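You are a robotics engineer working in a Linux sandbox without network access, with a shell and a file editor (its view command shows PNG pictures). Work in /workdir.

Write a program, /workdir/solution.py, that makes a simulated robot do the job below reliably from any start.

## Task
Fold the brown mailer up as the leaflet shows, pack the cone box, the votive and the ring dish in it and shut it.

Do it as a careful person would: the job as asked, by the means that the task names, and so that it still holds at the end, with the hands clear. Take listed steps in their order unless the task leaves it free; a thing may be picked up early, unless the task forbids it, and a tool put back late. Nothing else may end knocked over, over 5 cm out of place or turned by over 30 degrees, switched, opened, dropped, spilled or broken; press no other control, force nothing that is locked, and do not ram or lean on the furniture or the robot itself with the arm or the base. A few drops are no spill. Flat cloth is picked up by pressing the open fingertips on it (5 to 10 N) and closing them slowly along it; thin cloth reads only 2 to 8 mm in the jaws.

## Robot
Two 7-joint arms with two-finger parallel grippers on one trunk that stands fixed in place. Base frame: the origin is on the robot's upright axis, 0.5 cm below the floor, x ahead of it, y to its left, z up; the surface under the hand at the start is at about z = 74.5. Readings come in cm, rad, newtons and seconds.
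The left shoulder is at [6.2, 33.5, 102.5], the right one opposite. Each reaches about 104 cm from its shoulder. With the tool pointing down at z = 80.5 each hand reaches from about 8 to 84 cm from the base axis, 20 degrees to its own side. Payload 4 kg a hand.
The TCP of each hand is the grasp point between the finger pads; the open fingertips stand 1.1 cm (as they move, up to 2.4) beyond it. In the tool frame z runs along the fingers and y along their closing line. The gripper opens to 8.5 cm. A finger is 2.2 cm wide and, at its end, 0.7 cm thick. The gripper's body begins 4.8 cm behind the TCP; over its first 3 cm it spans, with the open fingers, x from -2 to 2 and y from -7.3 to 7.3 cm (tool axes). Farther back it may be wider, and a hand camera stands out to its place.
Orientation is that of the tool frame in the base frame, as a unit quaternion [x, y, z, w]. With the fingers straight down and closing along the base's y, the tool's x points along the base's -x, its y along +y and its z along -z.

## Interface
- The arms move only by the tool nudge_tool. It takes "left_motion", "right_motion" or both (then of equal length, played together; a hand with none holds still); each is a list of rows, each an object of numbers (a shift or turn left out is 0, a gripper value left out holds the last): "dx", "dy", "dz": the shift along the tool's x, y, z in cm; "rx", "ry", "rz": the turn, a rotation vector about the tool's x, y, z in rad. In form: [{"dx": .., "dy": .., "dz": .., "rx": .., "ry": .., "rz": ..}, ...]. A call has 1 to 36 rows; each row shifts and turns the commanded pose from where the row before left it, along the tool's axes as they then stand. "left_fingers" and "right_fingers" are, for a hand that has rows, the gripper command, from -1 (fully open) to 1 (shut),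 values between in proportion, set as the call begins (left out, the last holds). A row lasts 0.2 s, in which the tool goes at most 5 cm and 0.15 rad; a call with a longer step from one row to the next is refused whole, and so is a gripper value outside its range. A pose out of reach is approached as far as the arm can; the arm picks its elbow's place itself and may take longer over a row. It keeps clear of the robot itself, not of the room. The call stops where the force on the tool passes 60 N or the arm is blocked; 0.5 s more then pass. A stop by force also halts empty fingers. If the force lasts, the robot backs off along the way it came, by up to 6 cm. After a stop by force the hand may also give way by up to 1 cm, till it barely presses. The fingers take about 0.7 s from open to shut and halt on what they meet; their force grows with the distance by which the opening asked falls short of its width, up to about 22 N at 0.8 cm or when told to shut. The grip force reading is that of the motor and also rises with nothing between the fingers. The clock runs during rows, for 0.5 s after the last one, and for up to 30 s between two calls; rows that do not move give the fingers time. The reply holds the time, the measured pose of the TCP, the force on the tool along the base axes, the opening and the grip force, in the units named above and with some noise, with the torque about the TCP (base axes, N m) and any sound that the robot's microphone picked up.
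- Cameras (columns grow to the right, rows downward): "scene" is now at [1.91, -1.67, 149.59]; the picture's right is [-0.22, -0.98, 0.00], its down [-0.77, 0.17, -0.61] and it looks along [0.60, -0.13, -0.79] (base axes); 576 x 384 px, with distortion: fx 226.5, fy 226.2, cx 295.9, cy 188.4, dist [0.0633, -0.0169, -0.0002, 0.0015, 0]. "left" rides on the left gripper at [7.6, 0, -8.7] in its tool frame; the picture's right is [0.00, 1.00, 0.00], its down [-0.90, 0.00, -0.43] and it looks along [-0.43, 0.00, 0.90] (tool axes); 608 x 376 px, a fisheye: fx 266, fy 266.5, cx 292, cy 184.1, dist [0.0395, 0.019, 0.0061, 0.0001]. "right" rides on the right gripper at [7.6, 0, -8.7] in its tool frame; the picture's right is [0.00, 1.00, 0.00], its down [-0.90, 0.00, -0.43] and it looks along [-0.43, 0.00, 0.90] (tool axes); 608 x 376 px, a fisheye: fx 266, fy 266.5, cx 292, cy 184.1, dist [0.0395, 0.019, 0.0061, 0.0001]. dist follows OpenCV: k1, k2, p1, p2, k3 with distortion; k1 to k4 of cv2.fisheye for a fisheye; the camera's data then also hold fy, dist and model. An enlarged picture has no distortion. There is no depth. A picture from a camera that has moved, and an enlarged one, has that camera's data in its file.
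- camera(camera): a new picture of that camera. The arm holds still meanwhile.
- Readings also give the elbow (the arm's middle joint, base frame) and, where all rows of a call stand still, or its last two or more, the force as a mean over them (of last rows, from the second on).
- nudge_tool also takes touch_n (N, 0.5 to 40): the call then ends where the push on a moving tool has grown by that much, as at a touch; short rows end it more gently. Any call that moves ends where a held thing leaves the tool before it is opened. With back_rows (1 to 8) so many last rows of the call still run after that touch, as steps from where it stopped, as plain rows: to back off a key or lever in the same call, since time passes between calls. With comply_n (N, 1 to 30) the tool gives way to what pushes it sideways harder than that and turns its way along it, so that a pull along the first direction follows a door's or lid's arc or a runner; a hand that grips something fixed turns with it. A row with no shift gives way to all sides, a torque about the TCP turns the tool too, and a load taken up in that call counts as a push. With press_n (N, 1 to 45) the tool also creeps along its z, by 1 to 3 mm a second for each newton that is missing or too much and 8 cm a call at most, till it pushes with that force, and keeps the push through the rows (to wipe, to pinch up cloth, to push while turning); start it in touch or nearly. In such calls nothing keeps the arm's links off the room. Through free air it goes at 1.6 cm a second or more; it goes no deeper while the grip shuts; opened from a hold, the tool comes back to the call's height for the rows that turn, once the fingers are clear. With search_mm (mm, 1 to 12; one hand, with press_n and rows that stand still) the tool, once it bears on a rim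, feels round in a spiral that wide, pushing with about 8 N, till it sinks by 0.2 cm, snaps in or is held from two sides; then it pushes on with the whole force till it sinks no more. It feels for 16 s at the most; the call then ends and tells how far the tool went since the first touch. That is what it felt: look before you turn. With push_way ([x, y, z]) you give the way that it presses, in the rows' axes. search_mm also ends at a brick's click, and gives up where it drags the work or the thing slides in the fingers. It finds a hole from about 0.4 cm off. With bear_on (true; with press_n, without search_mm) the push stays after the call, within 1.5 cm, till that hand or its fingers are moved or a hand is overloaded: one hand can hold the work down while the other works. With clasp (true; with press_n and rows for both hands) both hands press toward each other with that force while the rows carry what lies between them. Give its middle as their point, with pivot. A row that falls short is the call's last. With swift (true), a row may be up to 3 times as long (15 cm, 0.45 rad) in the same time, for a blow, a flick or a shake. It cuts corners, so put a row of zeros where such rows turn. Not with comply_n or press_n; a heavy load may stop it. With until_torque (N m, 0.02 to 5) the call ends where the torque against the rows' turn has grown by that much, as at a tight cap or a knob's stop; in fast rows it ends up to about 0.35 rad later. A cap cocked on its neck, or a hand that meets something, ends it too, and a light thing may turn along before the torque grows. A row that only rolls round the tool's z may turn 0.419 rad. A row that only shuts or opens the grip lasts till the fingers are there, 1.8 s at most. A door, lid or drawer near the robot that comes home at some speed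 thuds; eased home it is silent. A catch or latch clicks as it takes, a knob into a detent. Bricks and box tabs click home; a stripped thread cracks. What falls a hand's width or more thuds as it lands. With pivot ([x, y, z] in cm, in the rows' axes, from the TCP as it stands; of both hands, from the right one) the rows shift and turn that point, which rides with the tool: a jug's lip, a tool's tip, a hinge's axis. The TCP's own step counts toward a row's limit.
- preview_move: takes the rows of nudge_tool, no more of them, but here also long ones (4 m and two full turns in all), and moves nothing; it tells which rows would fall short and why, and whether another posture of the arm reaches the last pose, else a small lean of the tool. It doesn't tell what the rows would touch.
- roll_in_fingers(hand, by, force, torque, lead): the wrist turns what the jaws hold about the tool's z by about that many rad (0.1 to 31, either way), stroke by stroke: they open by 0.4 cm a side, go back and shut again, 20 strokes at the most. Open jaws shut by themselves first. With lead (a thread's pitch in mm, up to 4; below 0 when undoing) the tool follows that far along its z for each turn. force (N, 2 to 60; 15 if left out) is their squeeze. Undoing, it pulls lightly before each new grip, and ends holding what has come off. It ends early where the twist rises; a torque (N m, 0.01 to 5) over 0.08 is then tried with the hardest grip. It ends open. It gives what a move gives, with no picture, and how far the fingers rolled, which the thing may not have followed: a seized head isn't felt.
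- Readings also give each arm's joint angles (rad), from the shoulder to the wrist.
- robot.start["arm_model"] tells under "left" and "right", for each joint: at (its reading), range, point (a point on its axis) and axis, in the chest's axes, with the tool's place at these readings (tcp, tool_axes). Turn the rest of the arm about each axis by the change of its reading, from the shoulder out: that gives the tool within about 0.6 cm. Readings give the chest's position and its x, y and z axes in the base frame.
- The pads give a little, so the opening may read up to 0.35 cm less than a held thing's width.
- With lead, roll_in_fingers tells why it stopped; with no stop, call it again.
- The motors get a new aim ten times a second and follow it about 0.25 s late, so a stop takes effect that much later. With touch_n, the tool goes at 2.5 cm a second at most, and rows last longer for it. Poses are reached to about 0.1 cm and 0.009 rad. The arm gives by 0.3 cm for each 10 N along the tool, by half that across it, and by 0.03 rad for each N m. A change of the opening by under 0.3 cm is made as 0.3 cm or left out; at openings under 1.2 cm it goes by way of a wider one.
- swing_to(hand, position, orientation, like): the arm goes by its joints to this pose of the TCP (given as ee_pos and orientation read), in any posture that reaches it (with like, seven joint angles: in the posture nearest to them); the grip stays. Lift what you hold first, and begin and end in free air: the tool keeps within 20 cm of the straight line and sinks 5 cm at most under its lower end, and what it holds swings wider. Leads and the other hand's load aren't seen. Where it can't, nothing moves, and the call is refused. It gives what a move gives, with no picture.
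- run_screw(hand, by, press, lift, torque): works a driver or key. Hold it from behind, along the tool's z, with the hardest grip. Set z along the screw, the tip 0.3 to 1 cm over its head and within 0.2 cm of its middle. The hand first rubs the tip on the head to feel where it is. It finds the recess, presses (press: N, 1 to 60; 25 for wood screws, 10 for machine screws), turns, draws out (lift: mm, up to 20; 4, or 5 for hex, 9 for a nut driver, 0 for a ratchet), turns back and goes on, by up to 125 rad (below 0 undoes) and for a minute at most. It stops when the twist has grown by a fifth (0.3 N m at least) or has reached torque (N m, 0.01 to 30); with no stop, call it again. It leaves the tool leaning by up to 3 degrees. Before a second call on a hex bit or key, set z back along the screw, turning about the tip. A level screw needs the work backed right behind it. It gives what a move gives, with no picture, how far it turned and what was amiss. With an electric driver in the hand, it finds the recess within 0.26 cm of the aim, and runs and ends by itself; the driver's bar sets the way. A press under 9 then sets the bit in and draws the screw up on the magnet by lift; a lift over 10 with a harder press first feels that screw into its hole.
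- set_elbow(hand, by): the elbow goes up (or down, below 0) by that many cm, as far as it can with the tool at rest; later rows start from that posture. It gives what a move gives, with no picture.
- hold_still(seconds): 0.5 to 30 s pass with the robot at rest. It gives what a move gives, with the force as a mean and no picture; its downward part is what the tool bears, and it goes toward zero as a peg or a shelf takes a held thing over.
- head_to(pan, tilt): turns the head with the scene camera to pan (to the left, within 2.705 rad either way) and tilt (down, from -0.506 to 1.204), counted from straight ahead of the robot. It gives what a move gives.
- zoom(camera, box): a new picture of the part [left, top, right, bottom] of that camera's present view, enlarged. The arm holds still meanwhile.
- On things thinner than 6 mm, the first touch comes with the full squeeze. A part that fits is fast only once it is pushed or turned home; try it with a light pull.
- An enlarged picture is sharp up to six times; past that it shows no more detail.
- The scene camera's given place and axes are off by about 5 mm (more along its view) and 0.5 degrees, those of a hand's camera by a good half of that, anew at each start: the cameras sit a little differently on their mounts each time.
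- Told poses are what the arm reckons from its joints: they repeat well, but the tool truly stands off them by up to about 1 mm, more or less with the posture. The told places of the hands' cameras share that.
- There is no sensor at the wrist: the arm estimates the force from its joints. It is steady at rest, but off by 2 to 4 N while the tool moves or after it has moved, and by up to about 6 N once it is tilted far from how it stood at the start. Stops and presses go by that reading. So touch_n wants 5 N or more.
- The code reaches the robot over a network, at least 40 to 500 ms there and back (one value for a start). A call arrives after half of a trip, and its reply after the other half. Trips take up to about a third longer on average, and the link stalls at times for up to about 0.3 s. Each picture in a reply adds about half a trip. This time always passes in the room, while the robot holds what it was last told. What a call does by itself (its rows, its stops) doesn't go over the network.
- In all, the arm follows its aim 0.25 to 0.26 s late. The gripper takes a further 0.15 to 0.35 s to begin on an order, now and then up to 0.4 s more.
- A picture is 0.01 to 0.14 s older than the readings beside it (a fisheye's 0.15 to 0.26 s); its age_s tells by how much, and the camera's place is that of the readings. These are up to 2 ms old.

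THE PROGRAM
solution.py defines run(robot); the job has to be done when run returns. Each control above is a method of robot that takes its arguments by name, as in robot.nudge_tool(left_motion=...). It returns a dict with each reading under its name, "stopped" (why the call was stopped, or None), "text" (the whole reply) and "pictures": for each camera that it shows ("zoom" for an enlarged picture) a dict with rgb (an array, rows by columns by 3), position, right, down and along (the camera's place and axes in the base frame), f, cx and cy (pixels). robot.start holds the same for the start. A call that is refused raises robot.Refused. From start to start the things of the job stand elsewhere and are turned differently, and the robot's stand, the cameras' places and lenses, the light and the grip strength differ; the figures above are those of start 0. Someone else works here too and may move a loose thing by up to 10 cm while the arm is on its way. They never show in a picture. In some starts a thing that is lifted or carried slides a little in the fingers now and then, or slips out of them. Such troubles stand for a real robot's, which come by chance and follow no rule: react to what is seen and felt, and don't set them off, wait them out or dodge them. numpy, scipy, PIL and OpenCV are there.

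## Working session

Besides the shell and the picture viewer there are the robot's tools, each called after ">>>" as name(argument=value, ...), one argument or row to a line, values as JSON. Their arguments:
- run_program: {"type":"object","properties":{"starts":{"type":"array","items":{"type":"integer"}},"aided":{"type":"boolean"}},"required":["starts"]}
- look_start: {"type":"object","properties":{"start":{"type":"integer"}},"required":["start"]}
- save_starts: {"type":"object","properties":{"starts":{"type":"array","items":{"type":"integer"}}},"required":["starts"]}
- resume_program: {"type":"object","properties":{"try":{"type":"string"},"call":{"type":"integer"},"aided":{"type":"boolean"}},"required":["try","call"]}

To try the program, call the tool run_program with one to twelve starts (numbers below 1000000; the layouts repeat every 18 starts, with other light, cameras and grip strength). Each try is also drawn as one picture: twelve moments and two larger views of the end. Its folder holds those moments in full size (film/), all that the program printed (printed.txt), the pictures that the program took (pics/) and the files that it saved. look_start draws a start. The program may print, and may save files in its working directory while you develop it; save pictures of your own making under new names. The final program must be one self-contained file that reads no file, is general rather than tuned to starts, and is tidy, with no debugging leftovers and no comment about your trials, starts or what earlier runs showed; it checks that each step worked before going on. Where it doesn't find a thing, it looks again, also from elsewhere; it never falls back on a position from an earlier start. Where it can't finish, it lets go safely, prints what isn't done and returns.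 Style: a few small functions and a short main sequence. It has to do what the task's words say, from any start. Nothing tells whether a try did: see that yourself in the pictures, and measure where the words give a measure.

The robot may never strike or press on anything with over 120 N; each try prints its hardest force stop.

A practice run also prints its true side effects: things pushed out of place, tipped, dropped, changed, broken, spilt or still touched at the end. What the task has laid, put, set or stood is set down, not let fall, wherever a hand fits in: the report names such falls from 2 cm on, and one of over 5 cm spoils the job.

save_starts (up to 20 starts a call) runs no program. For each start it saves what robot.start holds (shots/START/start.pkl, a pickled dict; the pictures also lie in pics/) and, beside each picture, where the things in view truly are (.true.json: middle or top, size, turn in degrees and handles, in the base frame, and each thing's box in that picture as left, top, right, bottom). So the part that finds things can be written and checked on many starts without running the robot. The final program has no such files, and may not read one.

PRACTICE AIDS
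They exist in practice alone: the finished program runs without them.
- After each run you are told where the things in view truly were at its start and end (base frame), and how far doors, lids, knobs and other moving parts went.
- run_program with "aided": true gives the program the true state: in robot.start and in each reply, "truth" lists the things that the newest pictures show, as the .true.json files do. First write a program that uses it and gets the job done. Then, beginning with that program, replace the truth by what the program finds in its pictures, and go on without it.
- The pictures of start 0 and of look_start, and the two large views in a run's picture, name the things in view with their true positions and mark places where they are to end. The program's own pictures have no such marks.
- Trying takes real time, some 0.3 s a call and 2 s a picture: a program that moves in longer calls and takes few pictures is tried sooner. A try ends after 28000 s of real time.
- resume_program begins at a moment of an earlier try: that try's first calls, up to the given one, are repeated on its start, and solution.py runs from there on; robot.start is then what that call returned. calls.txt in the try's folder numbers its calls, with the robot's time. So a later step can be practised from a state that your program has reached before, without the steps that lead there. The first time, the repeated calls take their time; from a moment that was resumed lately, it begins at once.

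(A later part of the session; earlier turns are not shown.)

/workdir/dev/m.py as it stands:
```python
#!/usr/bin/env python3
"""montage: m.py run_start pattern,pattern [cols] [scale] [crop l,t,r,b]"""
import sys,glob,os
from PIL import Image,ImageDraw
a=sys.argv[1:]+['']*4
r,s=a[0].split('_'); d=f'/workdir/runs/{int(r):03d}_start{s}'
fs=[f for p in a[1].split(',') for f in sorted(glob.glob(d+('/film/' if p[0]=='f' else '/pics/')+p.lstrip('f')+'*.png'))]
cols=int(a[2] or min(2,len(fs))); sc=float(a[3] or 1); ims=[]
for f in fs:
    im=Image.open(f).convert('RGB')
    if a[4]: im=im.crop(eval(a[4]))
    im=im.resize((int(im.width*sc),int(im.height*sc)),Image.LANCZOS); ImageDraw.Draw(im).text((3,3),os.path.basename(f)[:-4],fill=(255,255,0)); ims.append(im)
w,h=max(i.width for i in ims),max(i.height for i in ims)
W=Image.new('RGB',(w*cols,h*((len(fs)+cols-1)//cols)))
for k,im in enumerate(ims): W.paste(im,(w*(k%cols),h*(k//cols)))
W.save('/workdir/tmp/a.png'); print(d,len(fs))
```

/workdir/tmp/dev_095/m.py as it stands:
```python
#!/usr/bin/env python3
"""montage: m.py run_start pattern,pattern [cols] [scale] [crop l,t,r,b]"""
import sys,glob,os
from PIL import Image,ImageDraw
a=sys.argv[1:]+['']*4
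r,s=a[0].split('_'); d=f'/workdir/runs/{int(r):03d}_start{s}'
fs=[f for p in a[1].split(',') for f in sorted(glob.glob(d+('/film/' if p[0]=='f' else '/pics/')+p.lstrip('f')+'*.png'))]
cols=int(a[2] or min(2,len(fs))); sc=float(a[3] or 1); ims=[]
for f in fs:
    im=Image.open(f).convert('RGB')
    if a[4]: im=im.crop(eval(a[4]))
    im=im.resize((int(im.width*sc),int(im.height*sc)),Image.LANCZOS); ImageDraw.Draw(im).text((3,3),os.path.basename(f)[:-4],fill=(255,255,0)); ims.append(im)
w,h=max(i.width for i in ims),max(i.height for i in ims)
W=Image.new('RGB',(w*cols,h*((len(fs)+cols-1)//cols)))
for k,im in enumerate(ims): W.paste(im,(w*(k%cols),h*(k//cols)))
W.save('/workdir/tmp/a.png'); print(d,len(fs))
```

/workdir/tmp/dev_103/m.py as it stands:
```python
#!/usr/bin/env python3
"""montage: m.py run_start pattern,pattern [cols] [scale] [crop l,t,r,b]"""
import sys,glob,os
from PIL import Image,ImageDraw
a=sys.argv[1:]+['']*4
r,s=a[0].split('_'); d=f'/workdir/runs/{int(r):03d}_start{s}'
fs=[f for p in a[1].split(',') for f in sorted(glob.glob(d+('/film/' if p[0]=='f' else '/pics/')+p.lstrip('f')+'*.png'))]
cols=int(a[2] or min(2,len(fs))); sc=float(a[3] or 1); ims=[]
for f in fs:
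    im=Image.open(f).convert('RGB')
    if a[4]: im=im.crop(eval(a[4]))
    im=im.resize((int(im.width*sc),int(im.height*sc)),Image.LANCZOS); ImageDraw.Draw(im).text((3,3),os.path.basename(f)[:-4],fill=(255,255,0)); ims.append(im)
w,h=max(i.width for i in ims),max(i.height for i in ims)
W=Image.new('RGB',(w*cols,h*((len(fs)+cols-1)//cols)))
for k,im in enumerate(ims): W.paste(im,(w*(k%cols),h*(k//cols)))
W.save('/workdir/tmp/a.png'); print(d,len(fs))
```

```bash
cd /workdir && cp solution.py tmp/final_112.py && rm -rf tmp/dev_112 && cp -r dev tmp/dev_112; cat runs/112_start326/printed.txt; ls runs/112_start326; ls runs/112_start326/pics | grep png | tr '\n' ' '; tail -130 runs/112_start326/calls.txt | cut -c1-200
```

```text
Not done: packing the goods, shutting the lid (the right hand was stopped: stopped in row 6 (right hand): the force on the tool passed its limit at 61 N (the readings are from after the stop); the commanded pose is now the measured one).
calls.txt
film
film.png
pics
printed.txt
solution.py
000_left.png 000_right.png 000_scene.png 019_left.png 031_right.png 039_left.png 040_right.png 041_scene.png 049_left.png 050_right.png 051_scene.png 075_left.png 076_right.png 077_scene.png 093_left.png 094_right.png 095_scene.png 111_left.png 112_right.png 113_scene.png 131_left.png 132_right.png 133_scene.png 148_left.png 149_right.png 150_scene.png 167_right.png 168_left.png 169_scene.png 224_right.png 225_scene.png 230_right.png 231_scene.png 236_right.png 237_scene.png 240_right.png 256_right.png 275_right.png 400_left.png 401_right.png 402_scene.png 407_right.png 426_left.png 427_right.png 428_scene.png 433_left.png 444_left.png 445_right.png 446_scene.png 452_left.png 461_left.png 462_right.png 463_scene.png 469_left.png 478_left.png 479_right.png 480_scene.png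 487_left.png 497_left.png 498_right.png 499_scene.png 505_left.png 514_left.png 515_right.png 516_scene.png 522_left.png 531_left.png 532_right.png 533_scene.png 538_left.png 546_left.png 547_right.png 548_scene.png 554_left.png 565_left.png 566_right.png 567_scene.png 573_left.png 582_left.png 583_right.png 584_scene.png 591_left.png 617_left.png 618_right.png 619_scene.png 624_right.png 655_left.png 656_right.png 657_scene.png 662_right.png 502 1065.8 s camera
503 1065.9 s camera
504 1066.0 s camera
505 1067.9 s nudge_tool
506 1072.0 s swing_to
507 1076.0 s swing_to
508 1077.5 s nudge_tool
509 1079.2 s nudge_tool
510 1079.2 s camera
511 1080.2 s nudge_tool
512 1081.7 s nudge_tool
513 1083.0 s nudge_tool
514 1086.1 s nudge_tool
515 1087.5 s nudge_tool
516 1091.5 s swing_to
517 1095.4 s swing_to
518 1096.4 s nudge_tool
519 1097.3 s swing_to
520 1098.3 s nudge_tool
521 1098.3 s camera
522 1098.4 s camera
523 1098.5 s camera
524 1100.8 s nudge_tool
525 1105.0 s swing_to
526 1108.9 s swing_to
527 1110.4 s nudge_tool
528 1112.1 s nudge_tool
529 1112.2 s camera
530 1114.2 s nudge_tool
531 1115.7 s nudge_tool
532 1117.4 s nudge_tool
533 1121.4 s swing_to
534 1125.2 s swing_to
535 1126.2 s nudge_tool
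536 1127.1 s swing_to
537 1128.1 s nudge_tool
538 1128.1 s camera
539 1128.2 s camera
540 1128.3 s camera
541 1130.4 s nudge_tool
542 1133.6 s swing_to
543 1136.6 s swing_to
544 1139.7 s swing_to
545 1141.3 s nudge_tool
546 1142.8 s nudge_tool
547 1142.9 s camera
548 1143.9 s nudge_tool
549 1145.1 s nudge_tool
550 1146.2 s nudge_tool
551 1147.4 s nudge_tool
552 1148.5 s nudge_tool
553 1149.7 s nudge_tool
554 1150.7 s nudge_tool
555 1151.9 s nudge_tool
556 1153.2 s nudge_tool
557 1154.4 s nudge_tool
558 1155.7 s nudge_tool
559 1158.2 s nudge_tool
560 1161.6 s nudge_tool
561 1163.8 s nudge_tool
562 1164.8 s nudge_tool
563 1166.2 s nudge_tool
564 1167.3 s nudge_tool
565 1168.7 s nudge_tool
566 1170.9 s nudge_tool
567 1172.4 s nudge_tool
568 1177.0 s swing_to
569 1181.3 s swing_to
570 1182.3 s nudge_tool
571 1183.2 s swing_to
572 1184.2 s nudge_tool
573 1184.2 s camera
574 1184.5 s camera
575 1184.6 s camera
576 1189.7 s nudge_tool
577 1200.6 s swing_to
578 1202.2 s nudge_tool
579 1204.5 s nudge_tool
580 1204.6 s camera
581 1205.6 s nudge_tool
582 1208.0 s nudge_tool
583 1209.3 s nudge_tool
584 1210.6 s nudge_tool
585 1211.8 s nudge_tool
586 1213.1 s nudge_tool
587 1214.4 s nudge_tool
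588 1215.7 s nudge_tool
589 1216.9 s nudge_tool
590 1218.2 s nudge_tool
591 1219.4 s nudge_tool
592 1220.7 s nudge_tool
593 1221.9 s nudge_tool
594 1223.2 s nudge_tool
595 1224.3 s nudge_tool
596 1230.3 s nudge_tool
597 1233.9 s nudge_tool
598 1235.6 s nudge_tool
599 1238.4 s nudge_tool
600 1239.6 s nudge_tool
601 1240.7 s nudge_tool
602 1241.8 s nudge_tool
603 1243.3 s nudge_tool
604 1244.6 s nudge_tool
605 1251.2 s swing_to
606 1257.6 s swing_to
607 1258.6 s nudge_tool
608 1259.5 s swing_to
609 1260.5 s nudge_tool
610 1260.6 s camera
611 1260.7 s camera
612 1260.8 s camera
613 1264.1 s nudge_tool
614 1270.5 s swing_to
615 1272.2 s nudge_tool
616 1274.4 s nudge_tool
617 1274.5 s camera
618 1275.5 s nudge_tool
619 1277.8 s nudge_tool
620 1279.2 s nudge_tool
621 1280.5 s nudge_tool
622 1281.7 s nudge_tool
623 1282.9 s nudge_tool
624 1289.2 s nudge_tool
625 1292.8 s nudge_tool
626 1294.8 s nudge_tool
627 1295.5 s nudge_tool
628 1296.7 s nudge_tool
629 1297.4 s nudge_tool
630 1298.6 s nudge_tool
631 1300.4 s nudge_tool
```

View /workdir/runs/112_start326/film.png

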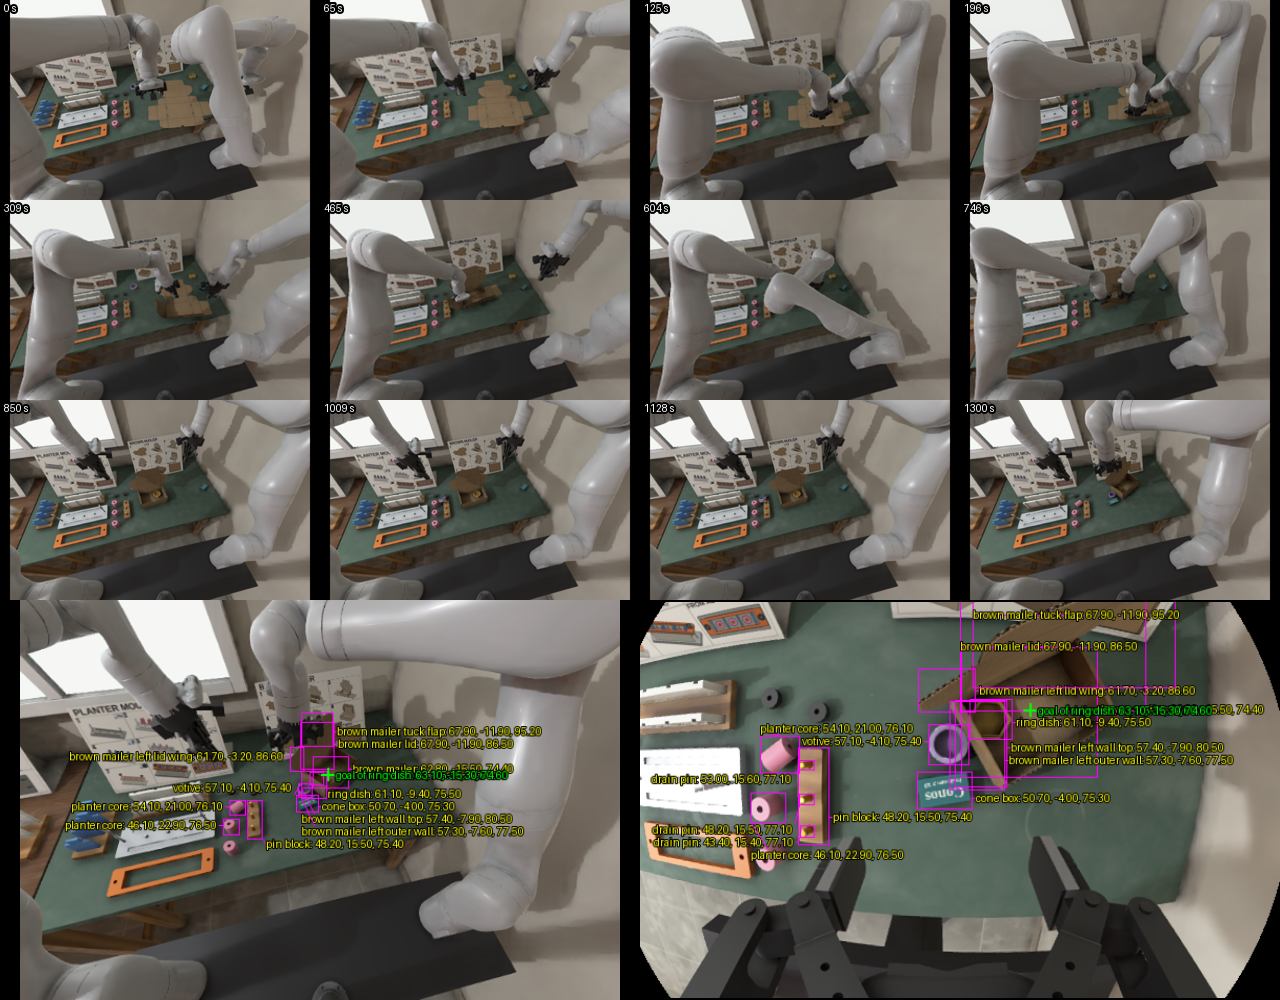

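```bash
cd /workdir && cat dev/pack.py dev/main.py
```

```text
# ---------------------------------------------------------------- packing

Good = namedtuple("Good", "shape slot rim leans gap")
GOODS = (Good(RING_DISH, (3.0, -4.3), 2.4, (35, 26, 44), 2.2), Good(VOTIVE, (3.3, 4.4), -2.25, (35, 26, 44), 2.4),
         Good(CONE_BOX, (-3.0, 0), 0, (13,), 8.5))
Plan = namedtuple("Plan", "hand pose grasp gap path")
MAILER_BLOCKS = ((-6.4, -9.8, 0), (6.5, 9.8, 6.5)), ((5.5, -13.6, 8), (7, 13.6, 24))
LANE, CARRY = 22.0, 8.5


def without_rim(good):
    """A cup that offers no rim, as when it has fallen on its face, is taken whole and goes nearer to the middle."""
    return good._replace(slot=(good.slot[0], good.slot[1] / 2), rim=0, gap=5.5) if good.rim else good


def clears_mailer(path):
    balls = np.array([p + Arm.HAND[:, :3] @ R.T for p, R in in_steps(path, 2.0)])
    return all((np.linalg.norm(balls - np.clip(balls, *block), axis=2) > Arm.HAND[:, 3]).all() for block in MAILER_BLOCKS)


def ways_in(good, lane, spots):
    """Grasps, openings and the way on from beside the box: into the thing's slot, or else to a handier spot on the table."""
    (u, v), gap, last = good.slot, good.gap, good.leans[0]
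    v += good.rim
    steps = (-2.5, lane, CARRY, 13), (-2.5, v, CARRY, 13), ((2 * u - 2.5) / 3, v, 1.4, last), (u, v, 0.9, last)
    way = [tips_at((u, v, z + 1.1), tool(180, u=-lean), gap) for u, v, z, lean in steps]
    for lean in good.leans:
        yield tips_at((0, good.rim, 1.1), tool(180, u=-lean), gap), gap if good.rim else 8.5, way
    for lean, spin, (u, v) in product((10, -15, 30, 50), (0, 90, -90), spots):
        grasp = tips_at((0, 0, 1.1), turn(Z, spin) @ tool(180, u=-lean), 5.5)
        yield grasp, 8.5, [shifted(grasp, point) for point in ((u, lane, CARRY), (u, v, CARRY), (u, v, 0.9))]


def plans(good, point, yaw, spots, bias):
    """Ways to fetch a thing round the lid: first the plainest, and those with the hand turned about as the bias asks."""
    yaws = sorted((yaw + np.arange(0, 360, good.shape.symmetry) + 180) % 360 - 180, key=lambda a: abs(a - bias))
    hands = sorted(SIDE, key=lambda hand: -point[1] * SIDE[hand])
    for both_sides in zip(*[ways_in(good, SIDE[hand] * LANE, spots) for hand in hands]):
        for (grasp, gap, way), hand, a in product(both_sides, hands, yaws):
            pose = point, turn(Z, a)
            low = carried(pose, grasp)
            path = [low, shifted(low, CARRY * Z), shifted(low, vec(0, way[0][0][1] - low[0][1], CARRY)), *way]
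            if abs(a) < 135 and clears_mailer(path[:4 if len(way) > 3 else 6]):
                yield Plan(hand, pose, grasp, gap, path)


def pick(rig, eyes, shape, plan):
    """Looks at a thing closely and takes it: a rim firmly, a whole thing gently. If it lies otherwise than planned, gives its pose."""
    hand, path = plan.hand, plan.path
    rig.reach(hand, plan.gap, *path[3:0:-1], *path)
    rig.move(hand, path[2], path[1])
    pose, count = eyes.fit(eyes.look(hand), shape, rig.to_base(plan.pose))
    point, R = rig.to_frame(pose)[0], plan.pose[1] if shape is VOTIVE else rig.to_frame(pose)[1]
    log('  close look', point, heading(R[:, 0]), count, 'planned', plan.pose[0], heading(plan.pose[1][:, 0]))
    if count < 10:
        return None
    if np.linalg.norm(point - plan.pose[0]) > 1 or abs(heading(plan.pose[1].T @ R[:, 0])) > 6:
        return rig.to_base((point, R))
    rig.move(hand, shifted(carried((point, R), plan.grasp), 2.4 * Z))
    rig.touch(hand, -2.4 * Z, step=0.3)
    if not rig.squeeze(hand, plan.gap - 1.2, 3, lambda: rig.holds(hand, 7)):
        rig.shut(hand)
    return None


def put(rig, plan):
    """Carries what the hand holds along its way and sets it down; an empty hand stops short."""
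    hand, path = plan.hand, plan.path
    for part in (path[1:4], path[4:5], path[5:]):
        rig.move(hand, *part, step=1.5)
        if not rig.holds(hand):
            return
    rig.touch(hand, -1.4 * Z)
    rig.grip(hand, rig.gap(hand) + 1.2)
    rig.shift(hand, -3 * path[-1][1][:, 2], step=1)
    rig.move(hand, path[4])


# ---------------------------------------------------------------- the job

SPOTS = (-3, -17), (-3, 17), (10, -22), (10, 22), (-13, 0)
WORK_SPOT, WORK_PLAY = vec(53, -4, 5), vec(1.5, 4.5, 4.5)
LID_ROOM = np.array([(0, 4, 10), (0, -4, 10), (7, 7, 8), (7, -7, 8)])
SIDES_ROOM = np.array([*LID_ROOM, (3, 12, 5), (-3, 12, 5), (-1, -21, 5.5), (-1, -24, 4)])


def find(rig, eyes, shape, views):
    """The pose of a thing in the base frame; where the views lack it, the hands go and look from elsewhere."""
    lookouts = [(-12, 25), (14, 0), (12, 25), (0, 25)]
    while True:
        pose, score = search(views, shape, rig.origin)
        log('  search', shape.name, pose[0], '%.2f' % score)
        if score > 0.43 + 0.03 * len(lookouts):
            return eyes.fit(views, shape, pose)[0]
        if not lookouts:
            raise Trouble(f"the {shape.name} was not found")
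        lookout = lookouts.pop()
        for hand in SIDE:
            park(rig, hand, *lookout)
        views = eyes.look()


def survey(rig, eyes):
    """Finds the wall and the blank, feels how high it lies and sets the cameras right by its outline."""
    rig.travel, rig.wall = 20, find_wall(eyes.first, rig.origin[2])
    for hand in SIDE:
        rig.unwind(hand)
    rig.place(find(rig, eyes, BLANK, eyes.first))
    views, heights = [], []
    for hand in SIDE:
        park(rig, hand)
    for hand in SIDE:
        high, low = (tips_at((2, 4 * SIDE[hand], z), outward(hand, v=15 * SIDE[hand])) for z in (16, 4.5))
        rig.reach(hand, 0, high, low)
        views += eyes.look(hand)
        rig.move(hand, low)
        if not rig.touch(hand, -8 * Z):
            raise Trouble("the table was not felt")
        heights.append(rig.tip(hand)[2] - 0.62)
        park(rig, hand)
    rig.origin[2] += min(heights)
    views += eyes.look()
    rig.place(eyes.fit(views, BLANK, find(rig, eyes, BLANK, views[-3:]), mounts=True)[0])
    rig.travel, rig.wall = 11, find_wall(eyes.first + views, rig.origin[2])
    return eyes.first + views


def work_spot(rig, views, circles):
    """The pose nearest to where both arms work best that keeps off the wall and has these circles (u, v, radius) free."""
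    points = grid(0.5, rig.origin[2])

    def cells(places):
        return (places - points[0, 0]).T[:2] / 0.5

    def cost(spot):
        pose = spot * (1, 1, 0), turn(Z, spot[2])
        room = ndimage.map_coordinates(clearance, cells(placed(circles[:, :2], pose)), order=1) - circles[:, 2]
        room = np.r_[room, placed([(0, -24)], pose) @ rig.wall[0] - rig.wall[1] - 9]
        return np.sum(((spot - WORK_SPOT) / WORK_PLAY) ** 2) + 3 * np.sum(np.minimum(0, room) ** 2)

    blank = cells(placed(1.06 * BLANK.outline, (rig.origin, rig.axes)))
    free = cv2.fillPoly(np.uint8(bare(views, points)), [np.int32(blank[::-1].T.round())], 1)
    clearance = 0.5 * ndimage.distance_transform_edt(ndimage.median_filter(free, 5))
    x, y, yaw = min(np.mgrid[40:66, -30:30, 0:40:5].reshape(3, -1).T, key=cost)
    return vec(x, y, rig.origin[2]), turn(Z, yaw)


def slide(rig, hand, pose):
    """Eases the holding hand's push, takes it to another pose and presses down again."""
    rig.move(hand, shifted(rig.pose(hand), 0.4 * Z), shifted(pose, 0.4 * Z), step=0.7)
    rig.bear(hand, 30)


def draw(rig, hand, spot):
    """Draws the held mailer over the table to a spot; tells whether that was needed."""
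    shift, R = rig.to_frame(spot)
    log('  slide by', shift, heading(R[:, 0]))
    needed = np.linalg.norm(shift) > 2 or abs(heading(R[:, 0])) > 6
    if needed:
        slide(rig, hand, carried((shift, R), rig.pose(hand)))
    return needed


def draw_by_ear(rig, eyes, spot):
    """The mailer may swing about the held ear's crease, so it is looked for on that arc and the ear is set straight again."""
    def look():
        park(rig, "right")
        guesses = [rig.to_base((pivot - turn(Z, a) @ pivot, turn(Z, a))) for a in sorted(range(-30, 19, 6), key=abs)]
        rig.place(eyes.best_fit(eyes.look("right", "scene"), RIGHT_SIDE, guesses))

    pivot, straight = vec(WALL_U, EAR_V, 0), rig.pose("left")
    for _ in range(3):
        if draw(rig, "left", spot):
            look()
    for _ in range(2):
        if abs(rig.pose("left")[0][1] - straight[0][1]) > 0.5:
            rig.ride(None)
            slide(rig, "left", straight)
            look()


def covered(rig, view, spots):
    """Whether the view shows card at all the spots of any group."""
    log('  check', view.shows(rig.origin + np.array(spots, ndmin=3) @ rig.axes.T, CARD).ravel())
    return view.shows(rig.origin + np.array(spots, ndmin=3) @ rig.axes.T, CARD).min(1).max() > 0.9


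def fold(rig, eyes, step, hand, spots, shape=None):
    """Does a fold until the panel has left the spots where it was before; with a shape, the mailer is measured anew."""
    for _ in range(6):
        step(rig, hand)
        views = eyes.look(hand, OTHER[hand], "scene") if shape else eyes.look(hand)
        if shape:
            rig.place(eyes.fit(views, shape, (rig.origin, rig.axes))[0])
        if not covered(rig, views[0], np.multiply(spots, (1, SIDE[hand], 1))):
            return
        log('  AGAIN', step.__name__, hand)
    raise Trouble(f"{step.__name__} did not work on the {hand}")


def pin(rig, eyes, hand):
    """Pins the blank down, and once more if it turns out to lie elsewhere."""
    for _ in range(3):
        hold_down(rig, hand)
        before, views = rig.origin, eyes.look()
        rig.place(eyes.best_fit(views, BLANK, [(before, rig.axes), search(views, BLANK, before, 12)[0]]))
        log('  pin', rig.origin - before)
        if np.linalg.norm(rig.origin - before) < 1.5:
            return
        let_go(rig, hand)
    raise Trouble("the blank could not be pinned down")


def fold_flat(rig, eyes):
    """The folds that are made on the flat blank."""
    pin(rig, eyes, "right")
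    fold(rig, eyes, fold_front_wall, "left", [(-11, v, 0) for v in (-7, -3, 3, 7)], BLANK)
    fold(rig, eyes, fold_front_ear, "left", (-6.9, 13, 2.5), BLANK)
    fold(rig, eyes, fold_back_ear, "left", (9, 13, 0), BLANK)
    fold(rig, eyes, crease_side, "left", (0, 18, 0), BLANK)
    park(rig, "left")
    let_go(rig, "right")
    park(rig, "right")
    pin(rig, eyes, "left")
    fold(rig, eyes, fold_back_ear, "right", (9, 13, 0), BLANK)
    let_go(rig, "left")


def lock_side(rig, hand):
    rig.clicks = 0
    for _ in range(3):
        roll_side(rig, hand)
        if rig.clicks:
            return
    raise Trouble(f"the {hand} side's tabs did not click home")


def fold_back_wall(rig, eyes, spot):
    """Raises the back wall, hands it to the left hand and draws the mailer to a spot; once more if the wall slips back."""
    hold_wall(rig, "left", -WALL_U, 3, outward("left", v=15), -X)
    for degrees in (0, 44, 44):
        raise_back_wall(rig, "right", degrees)
        let_go(rig, "left", 3.5)
        rig.shift("left", (12 - rig.tip("left")[1]) * Y)
        hold_wall(rig, "left", 2.2, 8.7, turn(Z, 8) @ tool(0, u=-12), spot=spot)
        let_go(rig, "right", 3)
        park(rig, "right")
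        draw_by_ear(rig, eyes, spot)
        park(rig, "right", 8)
        if not covered(rig, *eyes.look("right"), (10.5, -12, 12.5)):
            return
        log('  AGAIN back wall')
        rig.grip("left", 2)
        rig.bear("left", 15)
    raise Trouble("the back wall does not stay up")


def fold_sides(rig, eyes):
    fold(rig, eyes, fold_front_ear, "right", (-6.9, 13, 2.5))
    fold(rig, eyes, crease_side, "right", (3.5, 21, 0))
    lock_side(rig, "right")
    hold_wall(rig, "right", -2.2, -EAR_V, tool(180, u=-14))
    let_go(rig, "left", 3)
    lock_side(rig, "left")
    let_go(rig, "right", 3)


def measure(rig, eyes, first="left"):
    """Parks both hands and takes the box's pose anew."""
    for hand in (first, OTHER[first]):
        park(rig, hand)
    views = eyes.look()
    pose, count = eyes.fit(views, BOX, (rig.origin, rig.axes))
    log('  box', rig.to_frame(pose)[0], heading(rig.to_frame(pose)[1][:, 0]), count)
    if count > 40:
        rig.place(pose)
    return views


def fold_lid(rig, eyes, spot):
    for hand in SIDE:
        holder = OTHER[hand]
        hold_wall(rig, holder, -WALL_U, 5.3 * SIDE[holder], outward(holder, v=14 * SIDE[holder]), spot=spot)
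        if hand == "left":
            draw(rig, holder, spot)
            fold_flap(rig, hand)
        fold(rig, eyes, fold_wing, hand, (6.3, 12.3, 13))
        let_go(rig, holder, 3)
        measure(rig, eyes)


def choose_plan(rig, views, good, pose, bias, room):
    """The first way of fetching a thing that leaves the arm this much room, if there is one."""
    spots = [spot for spot in SPOTS if bare(views, placed(regular(12, 4) + spot, (rig.origin, rig.axes))).all()]
    return next((plan for plan in plans(good, pose[0], heading(pose[1][:, 0]), spots, bias)
                 if rig.route(plan.hand, plan.path[3:0:-1] + plan.path)[1] > room), None)


def pack(rig, eyes):
    """Puts the goods into the box, looking anew after each go."""
    views, seen = measure(rig, eyes), None
    for good in GOODS:
        for bias, room in zip((0, 0, 50, -50, 0, 90, -90, 0, 0, 0), [0.3] * 3 + [-0.5] * 3 + [-1] * 4):
            plan = choose_plan(rig, views, good, rig.to_frame(seen or find(rig, eyes, good.shape, views)), bias, room)
            if plan:
                seen = pick(rig, eyes, good.shape, plan)
                if rig.gap(plan.hand) < 0.12:
                    good = without_rim(good)
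                put(rig, plan)
                views = measure(rig, eyes, plan.hand)
                log('  inside', good.shape.name, '%.2f' % search(views, good.shape, rig.origin, 8)[1])
                if search(views, good.shape, rig.origin, 8)[1] > 0.33:
                    break
        else:
            raise Trouble(f"the {good.shape.name} is not in the box")


def withdraw(rig, hand):
    """Sets down what the hand may hold, opens it and lifts it clear."""
    with suppress(Trouble, rig.robot.Refused):
        if rig.holds(hand) and rig.gap(hand) > 0.4:
            rig.touch(hand, -rig.tip(hand)[2] * Z, step=0.4)
        let_go(rig, hand, rig.gap(hand) + 1.5)


def run(robot):
    rig, eyes = Rig(robot), Eyes(robot)
    undone = ["folding the mailer", "packing the goods", "shutting the lid"]
    try:
        views = survey(rig, eyes)
        sides_spot, lid_spot = (work_spot(rig, views, circles) for circles in (SIDES_ROOM, LID_ROOM))
        fold_flat(rig, eyes)
        fold_back_wall(rig, eyes, sides_spot)
        fold_sides(rig, eyes)
        undone.pop(0)
        pack(rig, eyes)
        undone.pop(0)
        fold_lid(rig, eyes, lid_spot)
        nearer = "left" if rig.origin[1] > -8 else "right"
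        tip_lid(rig, nearer)
        fold(rig, eyes, shut_lid, nearer, [[(u, -8.5, z) for z in (7.2, 7.6, 8)] for u in (-4.5, 0, 4)], BOX)
        print("The mailer is folded, packed and shut.")
    except (Trouble, robot.Refused) as trouble:
        print(f"Not done: {', '.join(undone)} ({trouble}).")
        for hand in SIDE:
            withdraw(rig, hand)
```

```bash
cd /workdir && python3 dev/m.py 112_326 426_left,433_left,452_left,469_left,487_left,505_left,522_left,538_left,554_left,573_left,591_left,617_left 3 0.75
```

```text
/workdir/runs/112_start326 12
```

View /workdir/tmp/a.png

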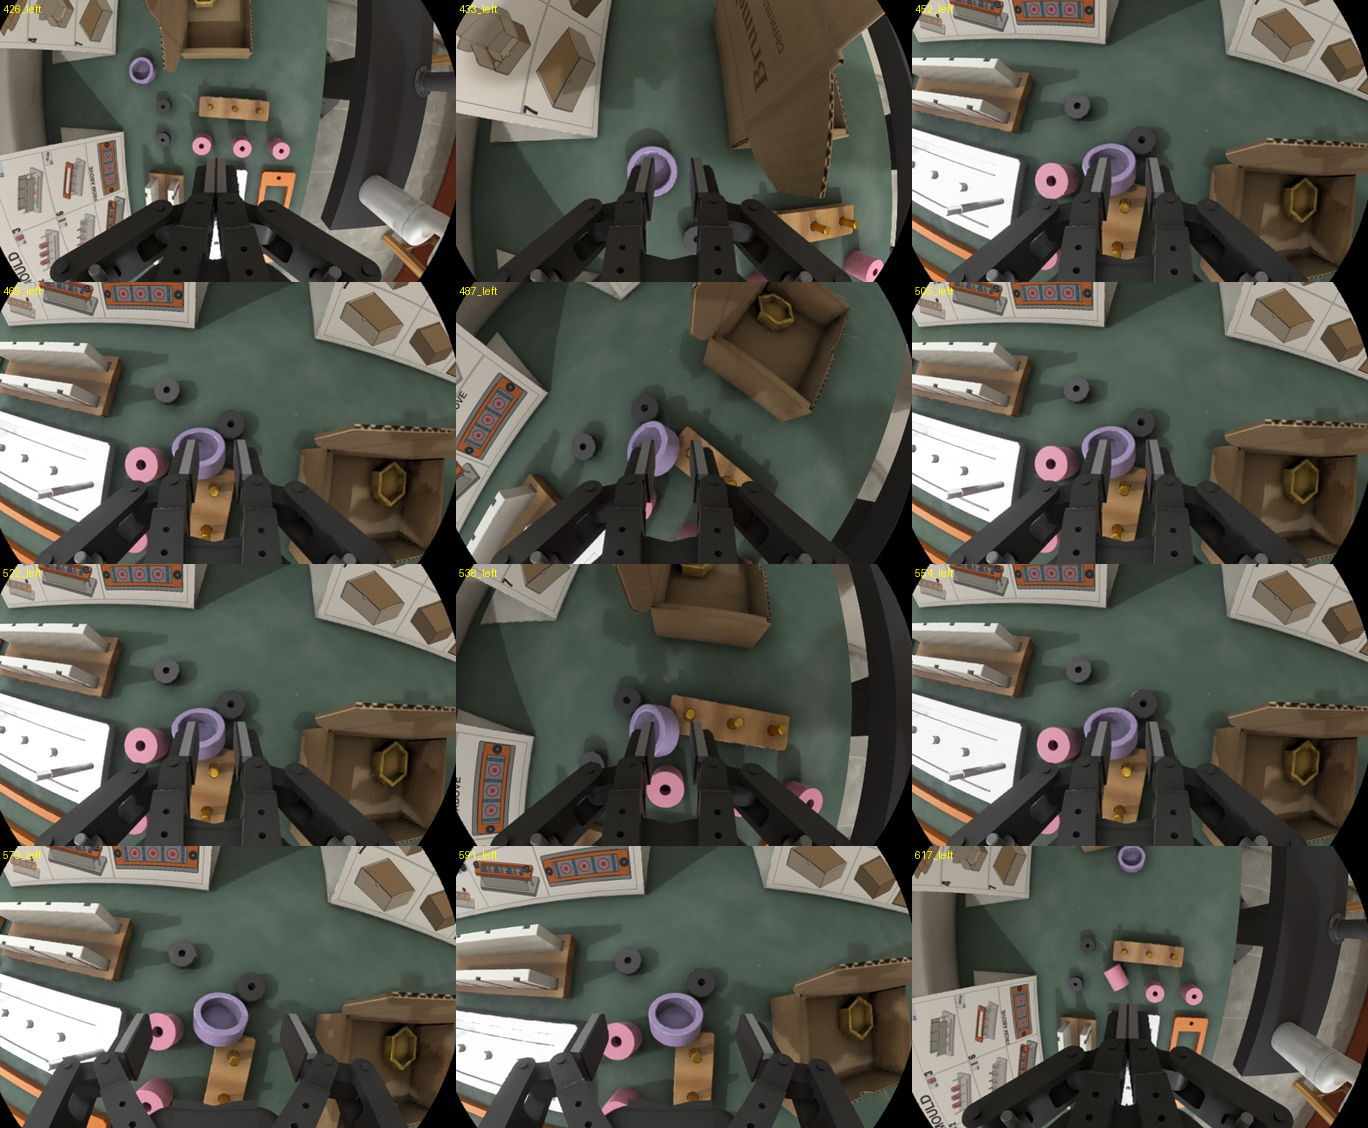

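```bash
cd /workdir && python3 dev/m.py 112_326 582_left,583_right,584_scene,617_left,618_right,619_scene,655_left,656_right,657_scene,624_right,662_right 3 0.75; sed -n 405,502p runs/112_start326/calls.txt | awk '{printf "%s:%s:%s ", $1,$2,$4}'
```

```text
/workdir/runs/112_start326 11
405:897.6:swing_to 406:899.4:nudge_tool 407:901.1:nudge_tool 408:901.1:camera 409:903.5:nudge_tool 410:904.9:nudge_tool 411:906.1:nudge_tool 412:910.0:swing_to 413:913.9:swing_to 414:914.8:nudge_tool 415:915.7:swing_to 416:916.7:nudge_tool 417:916.8:camera 418:916.8:camera 419:916.9:camera 420:918.8:nudge_tool 421:922.9:swing_to 422:927.1:swing_to 423:929.4:nudge_tool 424:931.1:nudge_tool 425:931.1:camera 426:933.6:nudge_tool 427:935.2:nudge_tool 428:936.4:nudge_tool 429:940.4:swing_to 430:944.2:swing_to 431:945.2:nudge_tool 432:946.1:swing_to 433:947.0:nudge_tool 434:947.1:camera 435:947.2:camera 436:947.3:camera 437:949.0:nudge_tool 438:952.2:swing_to 439:955.2:swing_to 440:958.3:swing_to 441:959.9:nudge_tool 442:962.2:nudge_tool 443:962.3:camera 444:964.9:nudge_tool 445:966.4:nudge_tool 446:967.6:nudge_tool 447:970.8:swing_to 448:973.7:swing_to 449:976.7:swing_to 450:977.6:nudge_tool 451:978.6:swing_to 452:979.5:nudge_tool 453:979.6:camera 454:979.7:camera 455:979.8:camera 456:981.6:nudge_tool 457:985.7:swing_to 458:989.6:swing_to 459:991.2:nudge_tool 460:992.9:nudge_tool 461:992.9:camera 462:995.2:nudge_tool 463:996.6:nudge_tool 464:997.8:nudge_tool 465:1001.7:swing_to 466:1005.6:swing_to 467:1006.5:nudge_tool 468:1007.4:swing_to 469:1008.4:nudge_tool 470:1008.4:camera 471:1008.5:camera 472:1008.6:camera 473:1010.4:nudge_tool 474:1014.5:swing_to 475:1018.5:swing_to 476:1020.0:nudge_tool 477:1021.7:nudge_tool 478:1021.8:camera 479:1024.0:nudge_tool 480:1025.4:nudge_tool 481:1026.6:nudge_tool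 482:1030.5:swing_to 483:1034.5:swing_to 484:1035.5:nudge_tool 485:1036.4:swing_to 486:1037.3:nudge_tool 487:1037.4:camera 488:1037.5:camera 489:1037.6:camera 490:1039.4:nudge_tool 491:1046.0:swing_to 492:1047.5:nudge_tool 493:1050.5:nudge_tool 494:1050.5:camera 495:1053.7:nudge_tool 496:1055.2:nudge_tool 497:1056.5:nudge_tool 498:1063.0:swing_to 499:1063.9:nudge_tool 500:1064.8:swing_to 501:1065.8:nudge_tool 502:1065.8:camera 
```

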